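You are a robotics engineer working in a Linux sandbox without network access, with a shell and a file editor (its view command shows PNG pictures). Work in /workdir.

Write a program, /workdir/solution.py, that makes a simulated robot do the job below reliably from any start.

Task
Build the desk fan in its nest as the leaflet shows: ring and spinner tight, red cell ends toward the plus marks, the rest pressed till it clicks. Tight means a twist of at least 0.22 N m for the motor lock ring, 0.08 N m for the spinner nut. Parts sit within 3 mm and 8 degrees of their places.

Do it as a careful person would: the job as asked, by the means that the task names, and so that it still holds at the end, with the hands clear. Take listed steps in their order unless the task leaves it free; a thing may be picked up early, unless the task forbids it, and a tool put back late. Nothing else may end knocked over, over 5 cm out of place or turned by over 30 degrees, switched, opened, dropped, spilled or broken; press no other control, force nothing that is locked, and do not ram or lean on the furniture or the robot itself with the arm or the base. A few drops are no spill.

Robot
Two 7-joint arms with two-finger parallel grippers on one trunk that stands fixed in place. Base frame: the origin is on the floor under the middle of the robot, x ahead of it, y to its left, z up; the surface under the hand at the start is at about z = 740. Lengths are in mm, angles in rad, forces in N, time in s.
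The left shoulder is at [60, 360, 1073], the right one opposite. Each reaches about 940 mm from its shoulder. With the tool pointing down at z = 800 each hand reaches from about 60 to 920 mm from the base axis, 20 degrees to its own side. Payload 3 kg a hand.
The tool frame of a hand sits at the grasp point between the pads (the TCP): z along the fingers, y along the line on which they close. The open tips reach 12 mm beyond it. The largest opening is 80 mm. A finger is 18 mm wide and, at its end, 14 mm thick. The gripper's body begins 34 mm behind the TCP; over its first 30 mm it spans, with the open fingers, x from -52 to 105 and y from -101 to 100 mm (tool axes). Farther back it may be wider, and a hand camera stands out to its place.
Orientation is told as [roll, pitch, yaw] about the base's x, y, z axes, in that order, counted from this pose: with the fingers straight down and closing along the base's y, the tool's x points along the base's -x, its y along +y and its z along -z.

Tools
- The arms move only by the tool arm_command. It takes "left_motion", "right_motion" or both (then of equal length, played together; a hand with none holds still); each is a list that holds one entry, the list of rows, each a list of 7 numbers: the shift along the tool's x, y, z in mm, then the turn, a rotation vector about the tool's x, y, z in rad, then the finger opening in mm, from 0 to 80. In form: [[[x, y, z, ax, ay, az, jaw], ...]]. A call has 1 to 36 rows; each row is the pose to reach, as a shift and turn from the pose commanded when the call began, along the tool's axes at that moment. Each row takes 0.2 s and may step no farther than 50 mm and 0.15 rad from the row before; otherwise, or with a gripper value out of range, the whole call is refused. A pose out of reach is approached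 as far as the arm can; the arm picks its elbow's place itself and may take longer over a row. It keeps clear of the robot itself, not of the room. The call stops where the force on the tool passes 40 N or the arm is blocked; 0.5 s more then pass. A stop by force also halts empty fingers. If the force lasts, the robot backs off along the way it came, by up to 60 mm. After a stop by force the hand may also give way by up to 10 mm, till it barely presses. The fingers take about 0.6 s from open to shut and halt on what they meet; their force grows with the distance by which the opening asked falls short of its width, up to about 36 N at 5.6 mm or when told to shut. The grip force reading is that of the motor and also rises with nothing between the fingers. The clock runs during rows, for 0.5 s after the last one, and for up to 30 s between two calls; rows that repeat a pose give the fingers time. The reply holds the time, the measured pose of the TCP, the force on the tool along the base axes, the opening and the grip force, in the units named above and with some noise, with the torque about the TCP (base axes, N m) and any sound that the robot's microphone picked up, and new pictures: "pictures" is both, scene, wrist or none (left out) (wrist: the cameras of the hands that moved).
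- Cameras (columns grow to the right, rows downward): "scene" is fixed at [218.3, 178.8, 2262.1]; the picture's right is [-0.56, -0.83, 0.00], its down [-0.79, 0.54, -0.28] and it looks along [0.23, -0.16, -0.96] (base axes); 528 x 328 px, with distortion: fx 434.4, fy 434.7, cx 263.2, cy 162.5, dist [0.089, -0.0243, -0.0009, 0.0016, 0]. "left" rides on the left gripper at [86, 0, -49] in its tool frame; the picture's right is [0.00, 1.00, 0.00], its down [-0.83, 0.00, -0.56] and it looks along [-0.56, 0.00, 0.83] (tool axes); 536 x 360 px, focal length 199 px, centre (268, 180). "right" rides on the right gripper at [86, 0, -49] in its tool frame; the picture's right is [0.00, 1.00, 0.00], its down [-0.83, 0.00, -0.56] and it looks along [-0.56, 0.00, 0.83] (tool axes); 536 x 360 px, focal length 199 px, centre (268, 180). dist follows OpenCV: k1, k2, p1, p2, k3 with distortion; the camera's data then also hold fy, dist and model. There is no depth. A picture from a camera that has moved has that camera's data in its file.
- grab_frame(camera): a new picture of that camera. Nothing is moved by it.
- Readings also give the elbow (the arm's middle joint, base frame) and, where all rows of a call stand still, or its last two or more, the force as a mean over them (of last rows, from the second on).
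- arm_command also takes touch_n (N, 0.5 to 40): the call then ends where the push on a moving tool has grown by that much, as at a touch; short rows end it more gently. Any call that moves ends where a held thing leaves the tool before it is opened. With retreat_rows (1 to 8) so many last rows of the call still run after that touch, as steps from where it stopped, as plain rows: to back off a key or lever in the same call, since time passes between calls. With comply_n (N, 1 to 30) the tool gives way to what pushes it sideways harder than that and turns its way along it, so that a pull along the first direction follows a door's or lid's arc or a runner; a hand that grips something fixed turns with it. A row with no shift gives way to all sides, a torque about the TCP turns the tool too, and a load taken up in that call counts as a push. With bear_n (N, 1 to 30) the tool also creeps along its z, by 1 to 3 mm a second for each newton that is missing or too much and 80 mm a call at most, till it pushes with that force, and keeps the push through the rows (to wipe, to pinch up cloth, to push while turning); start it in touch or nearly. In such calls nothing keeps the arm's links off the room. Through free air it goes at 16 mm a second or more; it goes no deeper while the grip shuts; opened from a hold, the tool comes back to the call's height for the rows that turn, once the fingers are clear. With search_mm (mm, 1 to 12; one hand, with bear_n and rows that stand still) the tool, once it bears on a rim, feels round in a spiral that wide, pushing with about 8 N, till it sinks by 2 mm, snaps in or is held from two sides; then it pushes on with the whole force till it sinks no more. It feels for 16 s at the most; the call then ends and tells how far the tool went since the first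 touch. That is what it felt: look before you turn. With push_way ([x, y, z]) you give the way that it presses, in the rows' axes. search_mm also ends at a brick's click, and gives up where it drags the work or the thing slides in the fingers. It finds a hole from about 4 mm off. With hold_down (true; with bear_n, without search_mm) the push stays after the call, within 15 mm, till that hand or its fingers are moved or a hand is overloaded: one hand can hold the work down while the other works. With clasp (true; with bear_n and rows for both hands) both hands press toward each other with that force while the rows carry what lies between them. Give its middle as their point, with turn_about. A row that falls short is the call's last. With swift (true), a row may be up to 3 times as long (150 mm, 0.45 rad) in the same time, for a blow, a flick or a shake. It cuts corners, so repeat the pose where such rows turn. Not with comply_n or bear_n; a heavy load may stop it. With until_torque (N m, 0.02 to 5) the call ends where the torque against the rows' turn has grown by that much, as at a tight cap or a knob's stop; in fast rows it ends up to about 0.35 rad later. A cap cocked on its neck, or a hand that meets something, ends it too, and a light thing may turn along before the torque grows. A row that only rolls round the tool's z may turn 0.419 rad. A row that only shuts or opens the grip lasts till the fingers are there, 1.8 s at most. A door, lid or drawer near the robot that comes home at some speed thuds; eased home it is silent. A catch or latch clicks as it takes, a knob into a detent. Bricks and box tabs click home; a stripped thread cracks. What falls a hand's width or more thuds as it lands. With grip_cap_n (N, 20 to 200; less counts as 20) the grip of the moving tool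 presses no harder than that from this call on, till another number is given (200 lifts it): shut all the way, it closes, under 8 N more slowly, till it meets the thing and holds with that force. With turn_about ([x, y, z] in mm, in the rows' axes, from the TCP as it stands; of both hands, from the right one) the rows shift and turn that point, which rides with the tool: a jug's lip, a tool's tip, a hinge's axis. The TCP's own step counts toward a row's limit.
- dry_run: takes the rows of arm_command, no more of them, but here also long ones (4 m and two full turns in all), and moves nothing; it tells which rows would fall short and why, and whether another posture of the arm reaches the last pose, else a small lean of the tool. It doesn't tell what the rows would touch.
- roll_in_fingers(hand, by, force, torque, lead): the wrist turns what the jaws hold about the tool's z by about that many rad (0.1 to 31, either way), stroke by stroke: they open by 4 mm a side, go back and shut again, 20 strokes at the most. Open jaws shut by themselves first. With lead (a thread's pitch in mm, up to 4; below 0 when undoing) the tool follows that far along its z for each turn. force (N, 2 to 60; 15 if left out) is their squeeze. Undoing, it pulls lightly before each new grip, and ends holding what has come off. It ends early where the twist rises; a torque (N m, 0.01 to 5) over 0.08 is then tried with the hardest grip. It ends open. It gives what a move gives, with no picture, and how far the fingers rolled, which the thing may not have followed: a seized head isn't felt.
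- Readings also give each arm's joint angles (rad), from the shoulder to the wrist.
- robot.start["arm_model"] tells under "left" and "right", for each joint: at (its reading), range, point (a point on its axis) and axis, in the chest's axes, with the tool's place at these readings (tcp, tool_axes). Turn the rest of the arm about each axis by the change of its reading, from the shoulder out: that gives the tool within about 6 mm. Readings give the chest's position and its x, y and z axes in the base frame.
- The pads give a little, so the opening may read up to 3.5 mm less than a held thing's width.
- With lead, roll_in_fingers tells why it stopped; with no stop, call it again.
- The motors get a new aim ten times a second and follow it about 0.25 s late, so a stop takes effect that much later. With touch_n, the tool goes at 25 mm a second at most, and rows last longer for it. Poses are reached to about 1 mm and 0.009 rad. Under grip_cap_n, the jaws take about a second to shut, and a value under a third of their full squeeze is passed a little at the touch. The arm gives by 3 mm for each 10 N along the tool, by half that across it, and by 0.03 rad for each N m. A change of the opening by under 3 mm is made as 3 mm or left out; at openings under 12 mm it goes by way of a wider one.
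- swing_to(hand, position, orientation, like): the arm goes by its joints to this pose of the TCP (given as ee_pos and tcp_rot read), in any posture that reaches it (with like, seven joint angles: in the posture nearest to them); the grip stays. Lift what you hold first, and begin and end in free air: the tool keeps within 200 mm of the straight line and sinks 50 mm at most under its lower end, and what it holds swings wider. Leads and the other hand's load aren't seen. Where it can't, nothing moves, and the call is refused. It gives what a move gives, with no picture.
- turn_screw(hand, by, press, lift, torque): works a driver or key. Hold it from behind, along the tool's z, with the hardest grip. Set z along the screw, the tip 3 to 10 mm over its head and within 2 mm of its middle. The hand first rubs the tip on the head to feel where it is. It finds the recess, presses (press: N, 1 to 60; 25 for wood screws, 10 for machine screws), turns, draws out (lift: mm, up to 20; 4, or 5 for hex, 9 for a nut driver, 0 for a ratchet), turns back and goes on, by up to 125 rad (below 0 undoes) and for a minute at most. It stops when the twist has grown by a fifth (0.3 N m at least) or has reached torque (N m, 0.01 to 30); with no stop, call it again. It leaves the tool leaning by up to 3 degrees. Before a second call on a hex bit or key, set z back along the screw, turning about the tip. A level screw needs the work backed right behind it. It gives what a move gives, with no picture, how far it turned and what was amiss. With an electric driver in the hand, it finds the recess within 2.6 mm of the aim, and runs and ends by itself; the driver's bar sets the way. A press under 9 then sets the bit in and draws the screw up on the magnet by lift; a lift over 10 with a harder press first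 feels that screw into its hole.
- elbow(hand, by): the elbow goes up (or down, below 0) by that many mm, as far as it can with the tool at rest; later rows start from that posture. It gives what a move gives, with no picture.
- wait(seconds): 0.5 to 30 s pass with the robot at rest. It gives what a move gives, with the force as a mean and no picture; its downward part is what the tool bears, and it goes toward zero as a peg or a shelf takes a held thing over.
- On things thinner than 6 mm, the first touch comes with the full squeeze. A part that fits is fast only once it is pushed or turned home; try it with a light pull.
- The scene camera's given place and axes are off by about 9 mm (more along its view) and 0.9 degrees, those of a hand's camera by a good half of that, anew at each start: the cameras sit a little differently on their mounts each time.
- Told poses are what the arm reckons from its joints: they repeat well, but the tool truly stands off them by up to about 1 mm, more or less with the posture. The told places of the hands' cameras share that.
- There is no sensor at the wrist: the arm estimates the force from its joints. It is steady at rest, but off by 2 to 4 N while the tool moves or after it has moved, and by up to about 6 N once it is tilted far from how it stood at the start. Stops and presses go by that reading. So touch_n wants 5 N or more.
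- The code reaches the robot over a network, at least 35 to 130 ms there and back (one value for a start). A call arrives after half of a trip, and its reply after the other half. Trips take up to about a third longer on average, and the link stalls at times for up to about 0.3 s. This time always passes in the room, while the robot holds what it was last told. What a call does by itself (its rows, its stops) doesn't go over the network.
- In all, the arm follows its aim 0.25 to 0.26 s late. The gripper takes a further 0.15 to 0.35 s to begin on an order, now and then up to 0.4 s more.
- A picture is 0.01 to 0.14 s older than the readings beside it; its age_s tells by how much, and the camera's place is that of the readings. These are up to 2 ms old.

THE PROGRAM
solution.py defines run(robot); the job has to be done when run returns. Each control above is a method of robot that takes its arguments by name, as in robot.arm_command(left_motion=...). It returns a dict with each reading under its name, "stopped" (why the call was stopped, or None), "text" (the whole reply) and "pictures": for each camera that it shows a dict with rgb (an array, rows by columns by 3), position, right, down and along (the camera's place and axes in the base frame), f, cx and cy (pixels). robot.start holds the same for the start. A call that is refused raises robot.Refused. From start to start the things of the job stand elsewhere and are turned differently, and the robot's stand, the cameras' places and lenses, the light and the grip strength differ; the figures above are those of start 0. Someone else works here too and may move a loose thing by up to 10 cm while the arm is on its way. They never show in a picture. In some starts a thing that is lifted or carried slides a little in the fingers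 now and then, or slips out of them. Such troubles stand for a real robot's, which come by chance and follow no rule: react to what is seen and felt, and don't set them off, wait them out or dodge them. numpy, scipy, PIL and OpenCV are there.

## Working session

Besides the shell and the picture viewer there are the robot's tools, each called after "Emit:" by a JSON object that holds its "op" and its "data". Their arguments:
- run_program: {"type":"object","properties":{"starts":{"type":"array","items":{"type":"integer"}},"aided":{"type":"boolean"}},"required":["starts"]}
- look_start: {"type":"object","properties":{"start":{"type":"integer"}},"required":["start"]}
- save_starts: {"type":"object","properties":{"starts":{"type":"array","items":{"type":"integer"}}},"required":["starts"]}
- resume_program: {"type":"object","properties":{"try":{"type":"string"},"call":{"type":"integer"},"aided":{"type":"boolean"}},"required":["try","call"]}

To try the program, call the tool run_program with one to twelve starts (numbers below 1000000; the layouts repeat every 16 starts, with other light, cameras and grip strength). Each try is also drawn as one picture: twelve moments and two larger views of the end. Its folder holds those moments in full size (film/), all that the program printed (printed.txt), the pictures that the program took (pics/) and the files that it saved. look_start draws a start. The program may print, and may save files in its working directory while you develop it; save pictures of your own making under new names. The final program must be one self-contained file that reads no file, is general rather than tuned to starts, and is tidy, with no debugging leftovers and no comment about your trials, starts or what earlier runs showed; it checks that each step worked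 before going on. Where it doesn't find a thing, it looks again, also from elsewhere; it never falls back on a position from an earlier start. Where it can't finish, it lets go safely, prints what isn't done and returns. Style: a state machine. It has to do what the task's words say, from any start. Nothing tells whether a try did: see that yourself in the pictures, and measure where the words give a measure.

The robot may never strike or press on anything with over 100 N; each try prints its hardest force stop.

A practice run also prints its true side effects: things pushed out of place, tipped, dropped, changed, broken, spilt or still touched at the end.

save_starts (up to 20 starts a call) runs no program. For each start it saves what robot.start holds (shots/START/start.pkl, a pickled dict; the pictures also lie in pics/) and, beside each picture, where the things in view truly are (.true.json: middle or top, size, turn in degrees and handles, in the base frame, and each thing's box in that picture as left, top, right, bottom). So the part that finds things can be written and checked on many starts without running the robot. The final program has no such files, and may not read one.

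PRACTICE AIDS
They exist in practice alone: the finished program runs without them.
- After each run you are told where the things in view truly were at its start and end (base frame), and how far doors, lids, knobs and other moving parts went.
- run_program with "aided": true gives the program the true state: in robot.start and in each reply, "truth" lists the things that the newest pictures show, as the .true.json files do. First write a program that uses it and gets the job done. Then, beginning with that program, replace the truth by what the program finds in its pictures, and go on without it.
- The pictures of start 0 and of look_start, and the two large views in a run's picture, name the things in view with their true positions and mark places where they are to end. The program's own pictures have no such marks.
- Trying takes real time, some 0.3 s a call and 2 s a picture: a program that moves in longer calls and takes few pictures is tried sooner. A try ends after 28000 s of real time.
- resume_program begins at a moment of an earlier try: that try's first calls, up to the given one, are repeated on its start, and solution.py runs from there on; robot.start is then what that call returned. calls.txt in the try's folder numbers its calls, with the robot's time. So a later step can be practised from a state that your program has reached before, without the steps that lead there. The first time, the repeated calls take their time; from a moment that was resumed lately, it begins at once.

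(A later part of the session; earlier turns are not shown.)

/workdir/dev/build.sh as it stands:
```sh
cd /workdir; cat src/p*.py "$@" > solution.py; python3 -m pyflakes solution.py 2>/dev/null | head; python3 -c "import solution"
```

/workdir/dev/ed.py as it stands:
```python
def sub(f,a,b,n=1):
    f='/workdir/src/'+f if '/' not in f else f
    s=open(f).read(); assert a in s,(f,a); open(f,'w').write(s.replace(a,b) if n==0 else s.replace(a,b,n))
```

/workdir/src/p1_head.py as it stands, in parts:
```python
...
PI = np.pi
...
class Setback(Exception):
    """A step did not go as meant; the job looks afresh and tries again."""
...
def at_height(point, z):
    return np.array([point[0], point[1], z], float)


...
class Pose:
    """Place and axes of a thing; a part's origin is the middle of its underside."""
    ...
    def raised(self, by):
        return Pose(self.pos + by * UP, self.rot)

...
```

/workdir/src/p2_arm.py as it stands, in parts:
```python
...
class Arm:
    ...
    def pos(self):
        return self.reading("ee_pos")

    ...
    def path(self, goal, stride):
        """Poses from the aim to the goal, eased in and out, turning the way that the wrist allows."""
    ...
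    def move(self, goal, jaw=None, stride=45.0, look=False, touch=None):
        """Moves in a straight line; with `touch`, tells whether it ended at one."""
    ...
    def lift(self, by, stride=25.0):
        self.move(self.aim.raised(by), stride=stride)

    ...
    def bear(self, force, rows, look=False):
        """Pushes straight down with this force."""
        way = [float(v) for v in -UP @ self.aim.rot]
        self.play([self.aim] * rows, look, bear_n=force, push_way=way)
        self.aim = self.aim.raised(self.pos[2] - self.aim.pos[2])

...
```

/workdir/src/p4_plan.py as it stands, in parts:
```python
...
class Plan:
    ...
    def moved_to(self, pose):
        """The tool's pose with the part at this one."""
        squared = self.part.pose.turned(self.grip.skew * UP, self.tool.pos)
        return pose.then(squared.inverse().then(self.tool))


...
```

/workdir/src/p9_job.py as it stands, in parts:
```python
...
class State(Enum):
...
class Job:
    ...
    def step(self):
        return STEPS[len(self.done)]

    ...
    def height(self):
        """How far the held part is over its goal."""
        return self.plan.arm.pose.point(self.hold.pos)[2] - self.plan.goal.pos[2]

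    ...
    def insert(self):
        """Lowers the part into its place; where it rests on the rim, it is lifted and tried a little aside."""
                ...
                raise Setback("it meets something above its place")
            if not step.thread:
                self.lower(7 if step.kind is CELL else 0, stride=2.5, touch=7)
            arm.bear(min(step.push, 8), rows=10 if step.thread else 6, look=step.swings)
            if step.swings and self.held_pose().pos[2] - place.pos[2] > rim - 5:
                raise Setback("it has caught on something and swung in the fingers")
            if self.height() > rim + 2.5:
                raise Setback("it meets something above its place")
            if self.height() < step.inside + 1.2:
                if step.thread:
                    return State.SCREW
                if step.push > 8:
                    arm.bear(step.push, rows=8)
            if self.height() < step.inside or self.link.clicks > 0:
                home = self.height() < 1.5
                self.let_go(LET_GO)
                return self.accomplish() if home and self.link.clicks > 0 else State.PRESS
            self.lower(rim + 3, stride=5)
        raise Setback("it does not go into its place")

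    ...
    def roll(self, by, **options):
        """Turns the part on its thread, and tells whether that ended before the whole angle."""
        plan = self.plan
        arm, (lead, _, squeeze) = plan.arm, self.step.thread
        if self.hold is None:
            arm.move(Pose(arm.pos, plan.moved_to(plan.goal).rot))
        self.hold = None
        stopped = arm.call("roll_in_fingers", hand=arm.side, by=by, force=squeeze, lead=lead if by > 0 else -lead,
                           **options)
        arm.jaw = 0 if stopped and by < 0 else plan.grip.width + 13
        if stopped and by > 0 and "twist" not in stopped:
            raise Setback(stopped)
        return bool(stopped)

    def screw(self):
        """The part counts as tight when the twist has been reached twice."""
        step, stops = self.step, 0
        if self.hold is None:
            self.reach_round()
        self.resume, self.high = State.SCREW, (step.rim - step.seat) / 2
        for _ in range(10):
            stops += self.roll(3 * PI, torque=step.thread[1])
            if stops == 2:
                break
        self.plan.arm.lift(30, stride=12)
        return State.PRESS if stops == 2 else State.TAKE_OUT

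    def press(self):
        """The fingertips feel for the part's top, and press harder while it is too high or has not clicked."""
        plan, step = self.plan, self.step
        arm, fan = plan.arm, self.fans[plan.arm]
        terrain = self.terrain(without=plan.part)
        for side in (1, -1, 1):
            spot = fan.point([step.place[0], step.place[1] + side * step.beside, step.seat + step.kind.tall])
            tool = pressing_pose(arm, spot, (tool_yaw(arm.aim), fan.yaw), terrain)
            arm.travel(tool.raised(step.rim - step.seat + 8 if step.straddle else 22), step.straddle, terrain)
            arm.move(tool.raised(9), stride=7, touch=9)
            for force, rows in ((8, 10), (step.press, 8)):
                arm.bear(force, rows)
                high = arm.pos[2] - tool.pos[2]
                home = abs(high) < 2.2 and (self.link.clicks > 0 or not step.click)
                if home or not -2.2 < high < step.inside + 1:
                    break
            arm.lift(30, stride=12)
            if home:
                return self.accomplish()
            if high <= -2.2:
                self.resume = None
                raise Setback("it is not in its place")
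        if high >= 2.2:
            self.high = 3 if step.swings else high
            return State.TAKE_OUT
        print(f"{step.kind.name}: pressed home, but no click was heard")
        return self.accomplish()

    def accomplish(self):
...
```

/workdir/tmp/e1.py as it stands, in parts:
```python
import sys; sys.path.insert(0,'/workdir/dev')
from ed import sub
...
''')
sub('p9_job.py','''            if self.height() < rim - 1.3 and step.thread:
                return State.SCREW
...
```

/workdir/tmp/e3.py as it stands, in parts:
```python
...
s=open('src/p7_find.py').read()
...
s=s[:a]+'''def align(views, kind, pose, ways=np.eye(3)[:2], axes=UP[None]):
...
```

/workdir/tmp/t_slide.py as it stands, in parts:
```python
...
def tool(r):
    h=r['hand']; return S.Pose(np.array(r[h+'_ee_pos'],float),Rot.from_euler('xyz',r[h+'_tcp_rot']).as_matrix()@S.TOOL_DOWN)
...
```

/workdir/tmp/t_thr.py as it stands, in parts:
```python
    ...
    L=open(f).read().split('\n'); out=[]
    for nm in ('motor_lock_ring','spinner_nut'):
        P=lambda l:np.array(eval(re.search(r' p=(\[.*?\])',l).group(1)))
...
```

View /workdir/runs/030_start140/film.png

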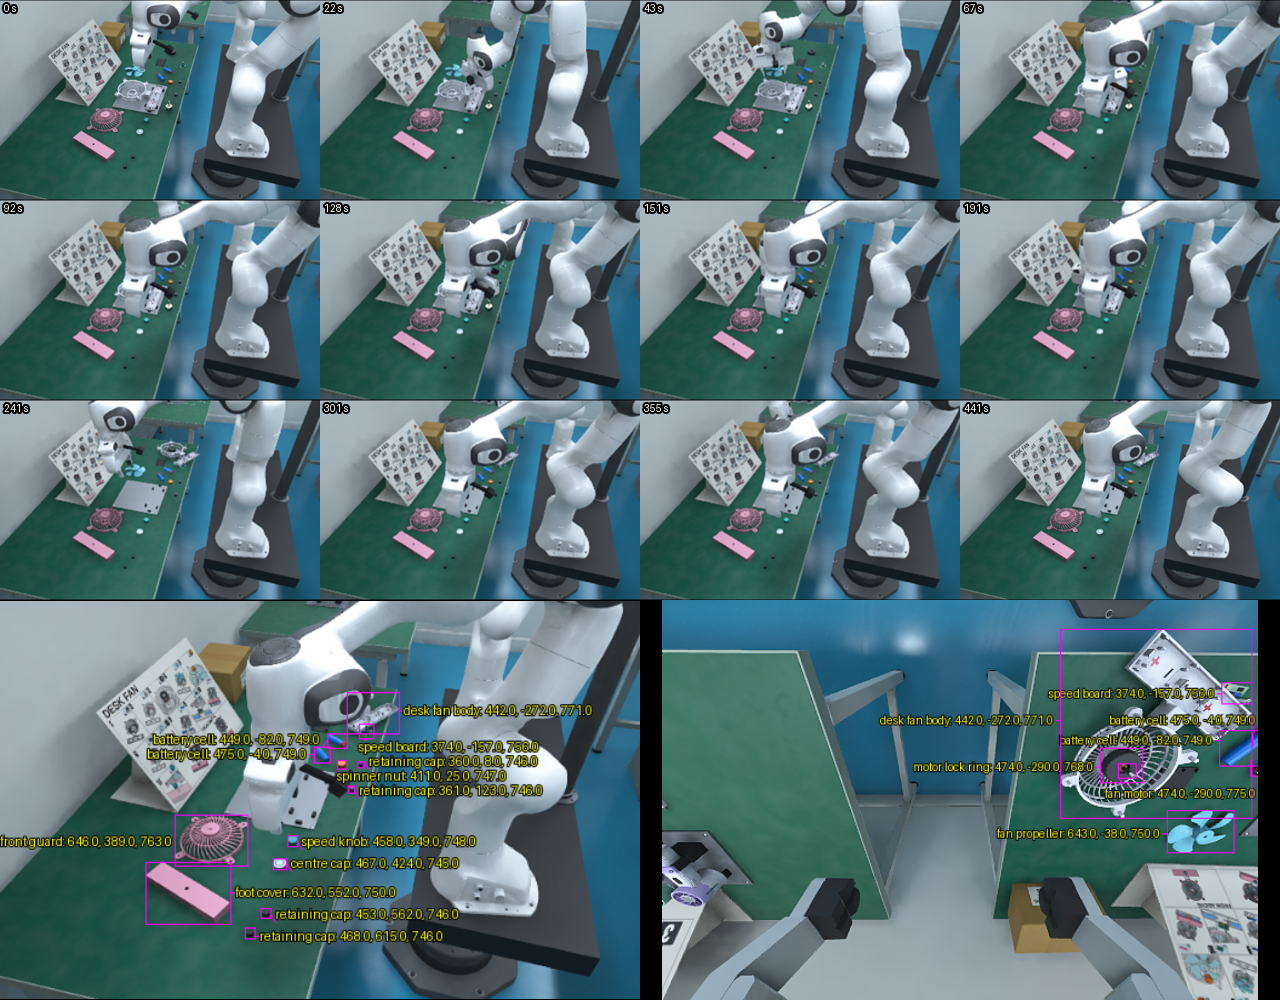

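```bash
cd /workdir; grep -E "(insert|screw|take_out|press):spinner" runs/030_start138/trace.txt | awk 'NR<=24 || /^[0-9]+ [a-z_:]+ l /' | cut -c1-420 | sed 's/spinner_nut//; s/ q3=[-0-9.]*//' | head -48
```

```text
148 insert: r t=369.1 n=1  p=[633.1, 33.0, 840.0] r=[-0.004, 0.0, 1.318] F=[-0.3, 1.1, 1.2] Tz=-0.11 w=25.2 H=25.2 
149 insert: r t=370.9 n=6 {'touch_n': 9} p=[633.3, 32.5, 826.1] r=[-0.004, 0.0, 1.318] F=[0.6, 1.6, 2.1] Tz=0.13 w=25.2 H=11.3 
150 insert: r t=373.4 n=10 {'bear_n': 5} p=[633.6, 32.3, 820.1] r=[-0.002, 0.002, 1.318] F=[-2.3, 0.9, 5.2] Tz=0.01 w=25.2 H=5.3 
151 screw: r t=412.4 n=0 {'by': 9.42477796076938, 'force': 20, 'lead': 1, 'torque': 0.12} p=[633.4, 30.7, 817.9] r=[0.0, 0.01, 1.313] F=[-1.1, 1.0, 0.1] Tz=-0.13 w=39.5 fingers rolled: 9.425 | strokes: 5
152 screw: r t=413.1 n=1  p=[633.3, 30.6, 817.9] r=[-0.007, 0.005, 1.321] F=[0.3, 1.1, 0.6] Tz=-0.01 w=39.5 
153 screw: r t=453.4 n=0 {'by': 9.42477796076938, 'force': 20, 'lead': 1, 'torque': 0.12} p=[633.9, 29.7, 814.4] r=[-0.012, 0.007, 1.316] F=[0.3, 0.6, 0.9] Tz=-0.12 w=39.5 fingers rolled: 9.425 | strokes: 5
154 screw: r t=454.1 n=1  p=[633.8, 30.1, 814.7] r=[-0.007, 0.0, 1.325] F=[-0.1, 0.7, 1.4] Tz=-0.13 w=39.5 
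155 screw: r t=495.2 n=0 {'by': 9.42477796076938, 'force': 20, 'lead': 1, 'torque': 0.12} p=[633.6, 28.8, 811.9] r=[-0.005, 0.005, 1.318] F=[0.8, 1.1, 1.2] Tz=-0.05 w=39.5 fingers rolled: 9.425 | strokes: 5
156 screw: r t=496.0 n=1  p=[633.6, 28.8, 811.9] r=[-0.005, 0.005, 1.318] F=[0.8, 1.1, 1.3] Tz=-0.05 w=39.5 
157 screw: r t=549.7 n=0 {'by': 9.42477796076938, 'force': 20, 'lead': 1, 'torque': 0.12} p=[634.2, 28.7, 810.1] r=[0.004, 0.01, -2.882] F=[0.6, 1.3, 1.3] Tz=-0.17 w=39.8 fingers rolled: 9.425 | strokes: 4
158 screw: r t=553.7 n=17  p=[634.7, 29.0, 810.6] r=[0.004, 0.002, 1.327] F=[0.0, 1.0, 1.7] Tz=-0.21 w=39.8 
159 screw: r t=594.7 n=0 {'by': 9.42477796076938, 'force': 20, 'lead': 1, 'torque': 0.12} p=[633.0, 28.8, 808.5] r=[0.005, -0.003, 1.316] F=[0.9, 0.7, 2.1] Tz=-0.07 w=48.7 fingers rolled: 9.425 | strokes: 5
160 screw: r t=596.0 n=1  p=[632.9, 28.9, 808.5] r=[0.0, 0.004, 1.325] F=[0.8, 1.0, 1.4] Tz=-0.1 w=38.6 
161 screw: r t=637.0 n=0 {'by': 9.42477796076938, 'force': 20, 'lead': 1, 'torque': 0.12} p=[634.0, 28.8, 808.3] r=[0.001, 0.009, 1.304] F=[-1.0, 1.1, 2.3] Tz=0.03 w=48.7 fingers rolled: 9.425 | strokes: 5
162 screw: r t=638.2 n=1  p=[633.9, 28.8, 808.3] r=[-0.005, 0.003, 1.321] F=[-0.8, 1.2, 0.8] Tz=-0.05 w=38.6 
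163 screw: r t=679.6 n=0 {'by': 9.42477796076938, 'force': 20, 'lead': 1, 'torque': 0.12} p=[633.3, 28.6, 807.1] r=[0.0, 0.014, 1.314] F=[1.0, 1.4, 1.4] Tz=-0.03 w=48.7 fingers rolled: 9.425 | strokes: 5
164 screw: r t=680.8 n=1  p=[633.8, 28.9, 807.0] r=[-0.002, 0.002, 1.323] F=[0.7, 2.3, 1.9] Tz=-0.08 w=38.6 
165 screw: r t=721.6 n=0 {'by': 9.42477796076938, 'force': 20, 'lead': 1, 'torque': 0.12} p=[633.3, 28.7, 805.3] r=[0.002, 0.0, 1.321] F=[-0.3, 1.9, 0.6] Tz=-0.05 w=48.7 fingers rolled: 9.425 | strokes: 5
166 screw: r t=722.8 n=1  p=[633.3, 28.8, 805.3] r=[-0.003, 0.007, 1.321] F=[0.6, 1.7, 1.2] Tz=-0.04 w=38.9 
167 screw: r t=763.9 n=0 {'by': 9.42477796076938, 'force': 20, 'lead': 1, 'torque': 0.12} p=[634.0, 28.9, 804.7] r=[0.0, 0.01, 1.318] F=[0.1, 1.1, 0.8] Tz=-0.03 w=49.0 fingers rolled: 9.425 | strokes: 5
168 screw: r t=765.1 n=1  p=[633.9, 29.3, 804.6] r=[-0.002, 0.002, 1.318] F=[0.3, 0.7, 1.4] Tz=-0.03 w=38.9 
169 screw: r t=805.9 n=0 {'by': 9.42477796076938, 'force': 20, 'lead': 1, 'torque': 0.12} p=[633.6, 29.0, 803.2] r=[-0.005, 0.01, 1.316] F=[0.3, 1.7, 1.0] Tz=-0.16 w=49.0 fingers rolled: 9.425 | strokes: 5
170 screw: r t=807.4 n=5  p=[633.3, 28.7, 833.1] r=[-0.005, 0.01, 1.316] F=[-0.4, 2.1, 0.0] Tz=-0.18 w=38.9 
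171 take_out: r t=808.8 n=1  p=[632.9, 32.9, 858.4] r=[0.002, 0.005, 1.316] F=[-0.1, 1.3, 0.4] Tz=0.01 w=33.9 
401 insert: l t=2576.6 n=1  p=[634.8, 30.8, 839.6] r=[-0.007, 0.002, -1.313] F=[-0.1, -0.4, -0.3] Tz=0.0 w=24.6 H=24.4 
402 insert: l t=2578.3 n=6 {'touch_n': 9} p=[634.9, 30.8, 826.0] r=[-0.007, 0.002, -1.314] F=[1.3, -0.7, -0.4] Tz=0.15 w=24.6 H=10.8 
403 insert: l t=2580.9 n=10 {'bear_n': 5} p=[634.1, 31.0, 820.6] r=[-0.003, -0.002, -1.314] F=[-1.9, -0.4, 6.0] Tz=0.21 w=24.6 H=5.4 
404 screw: l t=2610.9 n=0 {'by': 9.42477796076938, 'force': 20, 'lead': 1, 'torque': 0.12} p=[634.5, 29.0, 819.4] r=[-0.005, -0.005, 1.831] F=[-0.3, 0.1, -0.1] Tz=0.05 w=39.2 fingers rolled: 9.425 | strokes: 4
405 screw: l t=2615.5 n=20  p=[634.6, 28.6, 819.1] r=[-0.003, -0.009, -1.857] F=[-0.1, -0.8, -0.5] Tz=0.06 w=39.2 
406 screw: l t=2617.2 n=6  p=[634.3, 29.4, 819.7] r=[-0.005, -0.002, -1.309] F=[-0.2, -0.6, -1.1] Tz=0.04 w=39.2 
407 screw: l t=2657.2 n=0 {'by': 9.42477796076938, 'force': 20, 'lead': 1, 'torque': 0.12} p=[634.5, 30.4, 818.7] r=[-0.011, -0.009, -1.307] F=[0.1, -1.0, 0.2] Tz=0.04 w=39.2 fingers rolled: 9.425 | strokes: 5
408 screw: l t=2657.9 n=1  p=[634.7, 30.5, 818.7] r=[-0.003, 0.002, -1.306] F=[0.0, -1.0, 0.5] Tz=-0.05 w=39.2 
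409 screw: l t=2697.8 n=0 {'by': 9.42477796076938, 'force': 20, 'lead': 1, 'torque': 0.12} p=[634.4, 30.2, 817.4] r=[-0.012, 0.002, -1.311] F=[0.2, 0.0, -0.1] Tz=-0.06 w=39.2 fingers rolled: 9.425 | strokes: 5
410 screw: l t=2698.5 n=1  p=[634.2, 29.9, 817.4] r=[-0.003, 0.002, -1.31] F=[0.4, 0.3, 0.4] Tz=-0.02 w=39.2 
411 screw: l t=2746.1 n=0 {'by': 9.42477796076938, 'force': 20, 'lead': 1, 'torque': 0.12} p=[634.7, 31.7, 817.0] r=[-0.009, -0.002, -1.285] F=[0.3, 0.0, 0.3] Tz=0.0 w=39.2 fingers rolled: 9.268 | strokes: 6 | stopped: the twist at the wrist rose to the torque asked for
412 screw: l t=2746.8 n=1  p=[634.5, 31.6, 816.9] r=[0.0, 0.0, -1.313] F=[-0.1, -1.0, 0.4] Tz=0.01 w=39.2 
413 screw: l t=2759.0 n=0 {'by': 9.42477796076938, 'force': 20, 'lead': 1, 'torque': 0.12} p=[634.6, 31.7, 817.0] r=[0.002, 0.0, -1.407] F=[0.2, -1.1, -0.3] Tz=0.01 w=39.2 fingers rolled: 0.035 | strokes: 2 | stopped: the twist at the wrist rose to the torque asked for
414 screw: l t=2760.5 n=5  p=[634.6, 31.4, 847.1] r=[0.002, 0.0, -1.407] F=[-0.6, -0.5, 0.1] Tz=-0.1 w=39.2 
415 press: l t=2761.8 n=1  p=[633.9, 31.0, 847.2] r=[0.002, 0.0, -1.407] F=[-0.9, -0.7, 0.8] Tz=0.06 w=0.0 
416 press: l t=2762.8 n=2 {'touch_n': 9} p=[633.7, 30.9, 834.4] r=[0.0, 0.0, -1.407] F=[-0.6, -1.3, 0.9] Tz=0.21 w=0.0 
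417 press: l t=2765.4 n=10 {'bear_n': 8} p=[634.2, 30.9, 825.2] r=[0.002, 0.002, -1.407] F=[-3.1, 0.4, 9.0] Tz=0.15 w=0.0 
418 press: l t=2766.9 n=5  p=[633.7, 31.4, 851.7] r=[0.002, 0.0, -1.407] F=[-0.2, -0.7, -1.1] Tz=-0.02 w=0.0 
```

```bash
cd /workdir; grep -E "(insert|press):battery" runs/030_start138/trace.txt | cut -c1-300 | sed 's/battery_cell//; s/ q3=[-0-9.]*//' | tail -14; grep "# press at" runs/030_start138/trace.txt | tail -2;  python3 - <<'E'
import re,glob
from collections import defaultdict
D=defaultdict(list)
for f in sorted(glob.glob('/workdir/runs/0[123]*_*/trace.txt')):
    seq=[];k=None
    for l in list(open(f))+['']:
        m=re.match(r"\d+ insert:(motor_lock_ring|spinner_nut) .*bear_n.* H=([-\d.]+)",l)
        if m: k=m[1]; seq.append(float(m[2]))
        elif seq and 'insert:' not in l: D[k].append((seq,f[14:26])); seq=[]
for k,v in D.items():
    print(k,len(v),'single:',sorted(s[0] for s,_ in v if len(s)==1)); print('  multi',[(s,f) for s,f in v if len(s)>1])
E
```

```text
601 insert: r t=3072.1 n=7  p=[510.4, 87.7, 798.5] r=[-0.139, -0.002, 1.567] F=[1.4, 0.7, 2.5] Tz=0.1 w=16.8 H=30.8 
602 insert: r t=3073.9 n=6 {'touch_n': 9} p=[510.0, 88.2, 785.3] r=[-0.139, -0.002, 1.567] F=[1.7, 1.7, 1.5] Tz=0.01 w=16.8 H=17.6 
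603 insert: r t=3075.8 n=7 {'touch_n': 7} p=[510.5, 87.1, 775.6] r=[-0.139, -0.002, 1.567] F=[-0.3, 1.0, 1.8] Tz=0.13 w=16.8 H=7.9 
604 insert: r t=3077.6 n=6 {'bear_n': 6} p=[510.2, 87.1, 774.4] r=[-0.139, -0.003, 1.567] F=[-0.6, 1.0, 4.1] Tz=0.12 w=16.8 H=6.7 
605 insert: r t=3079.1 n=3  p=[510.1, 87.2, 773.3] r=[-0.139, -0.003, 1.567] F=[0.1, 1.2, 2.2] Tz=0.11 w=25.8 
606 insert: r t=3080.7 n=5  p=[509.8, 86.9, 802.5] r=[-0.14, -0.003, 1.569] F=[-0.3, 0.1, 0.4] Tz=-0.14 w=25.8 
607 press: r t=3081.6 n=2  p=[510.6, 88.1, 889.2] r=[-0.14, 0.002, 1.571] F=[1.5, 1.6, 0.5] Tz=-0.13 w=25.8 
608 press: r t=3085.2 n=15  p=[511.0, 87.8, 889.5] r=[-0.009, 0.004, -0.002] F=[-0.1, 1.1, 1.5] Tz=0.07 w=0.0 
609 press: r t=3086.1 n=2  p=[511.0, 87.8, 801.7] r=[0.002, 0.0, -0.002] F=[0.7, 1.3, 2.3] Tz=0.15 w=0.0 
610 press: r t=3087.2 n=2 {'touch_n': 9} p=[510.4, 88.0, 789.0] r=[0.004, -0.002, -0.002] F=[0.9, 1.8, 2.1] Tz=0.08 w=0.0 
611 press: r t=3089.7 n=10 {'bear_n': 8} p=[511.9, 87.2, 783.4] r=[0.004, -0.003, -0.002] F=[0.9, -0.6, 7.7] Tz=0.01 w=0.0 
612 press: r t=3091.9 n=8 {'bear_n': 22} p=[512.0, 87.3, 777.7] r=[0.002, -0.003, -0.002] F=[-3.8, -3.2, 22.7] Tz=0.14 w=0.0 heard: snap
613 press: r t=3093.4 n=5  p=[510.4, 87.2, 798.5] r=[0.004, -0.002, -0.002] F=[0.6, 1.4, 0.4] Tz=-0.15 w=0.0 
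614 press: r t=3094.2 n=1  p=[511.9, 87.6, 807.4] r=[0.004, -0.002, -0.002] F=[-0.4, 1.4, 0.8] Tz=-0.03 w=0.0 
# press at [510.1 -28.2 780. ] yaw -0.01 pitch 0.00
# press at [510.7  87.2 780. ] yaw -0.00 pitch 0.00
motor_lock_ring 79 single: [3.4, 3.5, 3.6, 3.7, 3.7, 3.7, 3.7, 3.7, 3.8, 3.8, 3.8, 3.8, 3.8, 3.8, 3.9, 3.9, 3.9, 3.9, 3.9, 4.0, 4.0, 4.0, 4.0, 4.0, 4.0, 4.0, 4.0, 4.0, 4.0, 4.0, 4.0, 4.0, 4.0, 4.0, 4.1, 4.1, 4.1, 4.1, 4.1, 4.1, 4.1, 4.1, 4.1, 4.2, 4.2, 4.2, 4.2, 4.2, 4.2, 4.2, 4.2, 4.2, 4.2, 4.2, 4.3, 4.3, 4.3, 4.3, 4.3, 4.4, 4.4, 4.4, 4.4, 4.4, 4.5, 4.5, 4.5, 4.5, 4.6, 4.6, 4.6, 4.7, 4.8, 4.8, 4.8, 5.5, 5.6]
  multi [([5.8, 4.2], '029_start132'), ([7.0, 7.0, 7.1, 6.9, 8.6, 7.9, 7.6], '030_start140')]
spinner_nut 79 single: [4.3, 4.8, 4.8, 4.8, 5.0, 5.1, 5.1, 5.1, 5.2, 5.2, 5.2, 5.2, 5.2, 5.2, 5.2, 5.3, 5.3, 5.3, 5.3, 5.3, 5.4, 5.4, 5.4, 5.4, 5.4, 5.5, 5.5, 5.5, 5.5, 5.5, 5.5, 5.5, 5.5, 5.5, 5.6, 5.6, 5.6, 5.6, 5.6, 5.6, 5.6, 5.6, 5.6, 5.7, 5.7, 5.7, 5.7, 5.7, 5.7, 5.7, 5.7, 5.7, 5.7, 5.7, 5.7, 5.8, 5.8, 5.8, 5.8, 5.8, 5.9, 5.9, 5.9, 6.0, 6.0, 6.0, 6.0, 6.1, 6.1, 6.2, 6.2, 6.2, 6.3, 6.3, 6.3, 6.4, 6.4, 6.4, 6.5]
  multi []
```

```bash
cd /workdir; cat > tmp/t_p.py <<'E'
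import re,glob,numpy as np
from collections import defaultdict
D=defaultdict(list)
for f in sorted(glob.glob('/workdir/runs/02[589]_*/trace.txt')+glob.glob('/workdir/runs/03*_*/trace.txt')):
    z=None;clicked=False
    for l in open(f):
        if l.startswith('# plan'): clicked=False
        if 'snap' in l: clicked=True
        m=re.match(r'# press at \[\s*\S+\s+\S+\s+([\d.]+)',l)
        if m: z=float(m[1])
        m=re.match(r"\d+ press:(\S+) .*bear_n': ([\d.]+).* p=\[\S+ \S+ ([\d.]+)\]",l)
        if m: D[m[1],float(m[2]),clicked].append(float(m[3])-z)
for k in sorted(D): print(k,len(D[k]),np.round(np.percentile(D[k],[0,5,50,95,100]),1))
E
python3 tmp/t_p.py; cat > tmp/t_s.py <<'E'
import re,glob,numpy as np
for name in ('spinner_nut','motor_lock_ring'):
    R=[]
    for f in sorted(glob.glob('/workdir/runs/02[589]_*/trace.txt')+glob.glob('/workdir/runs/03*_*/trace.txt')):
        seq=[];z0=None
        for l in list(open(f))+['']:
            m=re.match(rf"\d+ insert:{name} .*bear_n.* p=\[\S+ \S+ ([\d.]+)\].* H=([-\d.]+)",l)
            if m: z0=float(m[1])-float(m[2]); seq=[float(m[2])]
            m=re.match(rf"\d+ screw:{name} .*'by'.* p=\[\S+ \S+ ([\d.]+)\].*rolled: ([\d.]+)",l)
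            if m: seq.append((round(float(m[1])-z0,1),round(float(m[2]),1)))
            elif len(seq)>1 and 'screw:' not in l: R.append((seq[-1][0],f[14:26],seq)); seq=[]
    R.sort(); print(name,len(R),np.percentile([r[0] for r in R],[0,10,50,90,100]))
    for r in R[:7]+R[-3:]: print('  ',r[1],r[2][:7])
E
python3 tmp/t_s.py
```

```text
('battery_cell', 8.0, False) 53 [1.8 2.  4.9 6.  6.3]
('battery_cell', 8.0, True) 35 [-0.8 -0.1  0.5  1.8  2.3]
('battery_cell', 22.0, True) 54 [-2.3 -0.5  0.3  0.8  1.2]
('centre_cap', 8.0, False) 5 [2.4 2.4 4.9 5.  5. ]
('centre_cap', 8.0, True) 2 [-0.7 -0.6 -0.1  0.4  0.5]
('centre_cap', 20.0, True) 2 [1.3 1.3 1.3 1.4 1.4]
('fan_motor', 8.0, False) 47 [-1.1 -0.5  0.2  2.6 11.3]
('fan_motor', 20.0, False) 3 [0.4 0.5 1.6 1.7 1.7]
('fan_propeller', 8.0, False) 46 [-0.6 -0.5  0.2  0.9  1.3]
('foot_cover', 8.0, False) 42 [0.1 1.1 1.5 2.  2.3]
('foot_cover', 30.0, True) 42 [-1.1 -0.3  0.2  0.7  1. ]
('front_guard', 8.0, False) 46 [-1.5 -0.4  0.1  0.8  1. ]
('motor_lock_ring', 8.0, False) 46 [-1.2 -0.5  0.2  0.8  1.4]
('retaining_cap', 8.0, False) 17 [-11.1  -7.1   2.    6.1   6.4]
('retaining_cap', 8.0, True) 1 [0.4 0.4 0.4 0.4 0.4]
('retaining_cap', 13.0, False) 7 [0.6 1.6 4.2 5.2 5.2]
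('retaining_cap', 13.0, True) 6 [-0.4 -0.3  0.1  1.1  1.2]
('speed_board', 8.0, False) 42 [-1.1 -0.6  0.2  0.6  1.3]
('speed_knob', 8.0, False) 17 [1.  1.1 1.3 2.1 2.1]
('speed_knob', 8.0, True) 1 [0.2 0.2 0.2 0.2 0.2]
('speed_knob', 25.0, True) 17 [-0.3 -0.3  0.1  0.8  1.2]
('spinner_nut', 8.0, False) 46 [-0.8 -0.2  0.3  0.9  1.4]
spinner_nut 49 [-13.1   -2.54   0.3    2.62   7.1 ]
   030_start138 [5.0, (2.2, 9.4), (0.1, 9.4), (-2.3, 9.4), (-4.7, 9.4), (-5.4, 9.4), (-6.8, 9.4)]
   030_start138 [5.2, (1.4, 9.4), (-0.5, 9.4), (-3.1, 9.4), (-4.4, 9.4), (-5.7, 9.4), (-6.7, 9.4)]
   030_start138 [5.3, (3.1, 9.4), (-0.4, 9.4), (-2.9, 9.4), (-4.7, 9.4), (-6.3, 9.4), (-6.5, 9.4)]
   028_start122 [5.6, (3.5, 9.4), (1.8, 9.4), (-0.8, 9.4), (-2.9, 9.1), (-3.1, 0.0)]
   029_start132 [5.5, (3.2, 9.4), (1.6, 9.4), (-0.5, 9.4), (-2.8, 8.6), (-2.7, 0.0)]
   028_start119 [5.7, (3.9, 9.4), (2.2, 9.4), (-0.5, 9.4), (-2.7, 9.3), (-2.5, 0.0)]
   029_start119 [5.9, (3.4, 9.4), (2.1, 9.4), (-0.4, 9.4), (-2.3, 8.6), (-2.0, 0.0)]
   029_start128 [5.7, (4.6, 9.4), (3.8, 9.4), (4.1, 9.4), (3.5, 9.1), (3.6, 0.0)]
   028_start115 [5.7, (4.5, 9.4), (3.7, 9.4), (4.0, 9.4), (3.5, 9.1), (4.0, 0.0)]
   028_start112 [5.5, (4.3, 9.4), (6.0, 9.4), (6.7, 9.4), (7.2, 9.1), (7.1, 0.0)]
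motor_lock_ring 46 [-1.2  -0.7   0.25  1.5   2.7 ]
   030_start135 [4.0, (2.1, 9.4), (-0.4, 9.4), (-0.7, 0.2), (-1.2, 0.0)]
   029_start119 [4.7, (2.7, 9.4), (-0.5, 9.4), (-0.6, 0.2), (-1.0, 0.0)]
   028_start116 [3.8, (1.7, 9.4), (-0.4, 9.4), (-0.6, 0.2), (-0.9, 0.0)]
   025_start106 [4.3, (2.4, 9.4), (-0.1, 9.4), (-0.1, 0.2), (-0.7, 0.0)]
   028_start112 [4.1, (1.5, 9.4), (-0.4, 9.4), (-0.6, 0.2), (-0.7, 0.0)]
   030_start138 [4.2, (2.2, 9.4), (-0.1, 9.4), (-0.1, 0.2), (-0.7, 0.0)]
   030_start141 [3.9, (2.2, 9.4), (-0.3, 9.4), (-0.3, 0.2), (-0.7, 0.0)]
   028_start121 [3.7, (2.4, 9.4), (1.7, 9.4), (1.5, 0.2), (1.9, 0.0)]
   030_start137 [4.0, (2.4, 9.4), (2.2, 9.4), (2.1, 0.2), (2.1, 0.0)]
   029_start126 [3.9, (3.8, 9.4), (2.9, 9.4), (2.5, 0.2), (2.7, 0.0)]
```

```bash
cd /workdir; cat > tmp/e2.py <<'E'
import sys; sys.path.insert(0,'/workdir/dev')
from ed import sub
sub('p9_job.py','''            if self.height() < step.inside + 1.2:
                if step.thread:
                    return State.SCREW
                if step.push > 8:
                    arm.bear(step.push, rows=8)
''','''            if step.thread:     # it may have caught by now, and lifting it would lift the body
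                self.high = step.inside
                return State.SCREW
            if self.height() < step.inside + 1.2 and step.push > 8:
                arm.bear(step.push, rows=8)
''')
sub('p9_job.py','''        if self.hold is None:
            arm.move(Pose(arm.pos, plan.moved_to(plan.goal).rot))
        self.hold = None
''','''        if self.hold is None:   # the hand creeps up or down over the strokes, so it is set level with the part again
            level = plan.moved_to(plan.goal).raised(self.high)
            arm.move(Pose(at_height(arm.pos, level.pos[2]), level.rot))
        self.hold, self.high = None, np.clip(self.high - lead * by / (2 * PI), 0, self.step.inside)
''')
sub('p9_job.py','''        self.resume, self.high = State.SCREW, (step.rim - step.seat) / 2
''','''        self.resume = State.SCREW
''')
sub('p9_job.py','''                high = arm.pos[2] - tool.pos[2]
                home = abs(high) < 2.2 and (self.link.clicks > 0 or not step.click)
                if home or not -2.2 < high < step.inside + 1:
                    break
            arm.lift(30, stride=12)
            if home:
                return self.accomplish()
            if high <= -2.2:
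                self.resume = None
                raise Setback("it is not in its place")
        if high >= 2.2:
            self.high = 3 if step.swings else high
            return State.TAKE_OUT
        print(f"{step.kind.name}: pressed home, but no click was heard")
        return self.accomplish()
''','''                high, clicked = arm.pos[2] - tool.pos[2], self.link.clicks > 0
                missing = high < (-2.2 if force <= 8 and not clicked else -3.6)
                home = not missing and high < 2.2 and (clicked or not step.click)
                if home or missing or high > step.inside + 1:
                    break
            arm.lift(30, stride=12)
            if home:
                return self.accomplish()
            if missing:
                self.resume = None
                raise Setback("it is not in its place")
        if high >= 2.2 and not clicked:
            self.high = 3 if step.swings else high
            return State.TAKE_OUT
        print(f"{step.kind.name}: pressed, but", f"it stands {high:.0f} mm high" if clicked else "no click was heard")
        return self.accomplish()
''')
E
python3 tmp/e2.py; sh dev/build.sh dev/trace.py; python3 - <<'E'
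import re,glob
for f in sorted(glob.glob('/workdir/runs/0[123]*_*/trace.txt')):
    clicks=0
    for l in open(f):
        if l.startswith('# plan'): clicks=0
        clicks+=('snap' in l or 'click' in l)-('pop' in l)
        if l.startswith('# SETBACK') and ('take_out' in l or 'press' in l): print(f[14:27],clicks,l.strip(), prev.split()[1])
        if l[0]!='#': prev=l
E
grep -ho "heard: [a-z ,]*" runs/0[23]*/trace.txt | sort | uniq -c
```

```text
014_start14/t 1 # SETBACK press it is not in its place press:retaining_cap
014_start7/tr 1 # SETBACK press it is not in its place press:retaining_cap
014_start7/tr 0 # SETBACK press it is not in its place press:retaining_cap
014_start7/tr 0 # SETBACK press it is not in its place press:retaining_cap
023_start5/tr 0 # SETBACK press it is not in its place press:retaining_cap
024_start8/tr 0 # SETBACK take_out it has stuck, and is taken out again take_out:fan_motor
024_start8/tr 0 # SETBACK take_out it has stuck, and is taken out again take_out:motor_lock_ring
024_start8/tr 0 # SETBACK take_out it has stuck, and is taken out again take_out:fan_propeller
024_start8/tr 0 # SETBACK take_out it has stuck, and is taken out again take_out:spinner_nut
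024_start8/tr 0 # SETBACK take_out it has stuck, and is taken out again take_out:front_guard
024_start8/tr 0 # SETBACK take_out it has stuck, and is taken out again take_out:battery_cell
024_start8/tr 0 # SETBACK take_out it has stuck, and is taken out again take_out:speed_board
024_start8/tr 0 # SETBACK take_out it has stuck, and is taken out again take_out:foot_cover
025_start105/ 0 # SETBACK take_out it has stuck, and is taken out again take_out:centre_cap
029_start126/ 0 # SETBACK take_out it has stuck, and is taken out again take_out:retaining_cap
029_start127/ 0 # SETBACK take_out it has stuck, and is taken out again take_out:retaining_cap
029_start127/ 0 # SETBACK press it is not in its place press:retaining_cap
029_start127/ 0 # SETBACK press it is not in its place press:retaining_cap
029_start127/ 0 # SETBACK press it is not in its place press:retaining_cap
029_start127/ 0 # SETBACK press it is not in its place press:retaining_cap
030_start138/ 0 # SETBACK take_out it has stuck, and is taken out again take_out:spinner_nut
030_start138/ 0 # SETBACK take_out it has stuck, and is taken out again take_out:spinner_nut
030_start138/ 0 # SETBACK take_out it has stuck, and is taken out again take_out:spinner_nut
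030_start138/ 1 # SETBACK press it is not in its place press:battery_cell
    426 heard: snap
      3 heard: snap 
      1 heard: thud
      2 heard: thud 
      1 heard: thud, thud, thud
```

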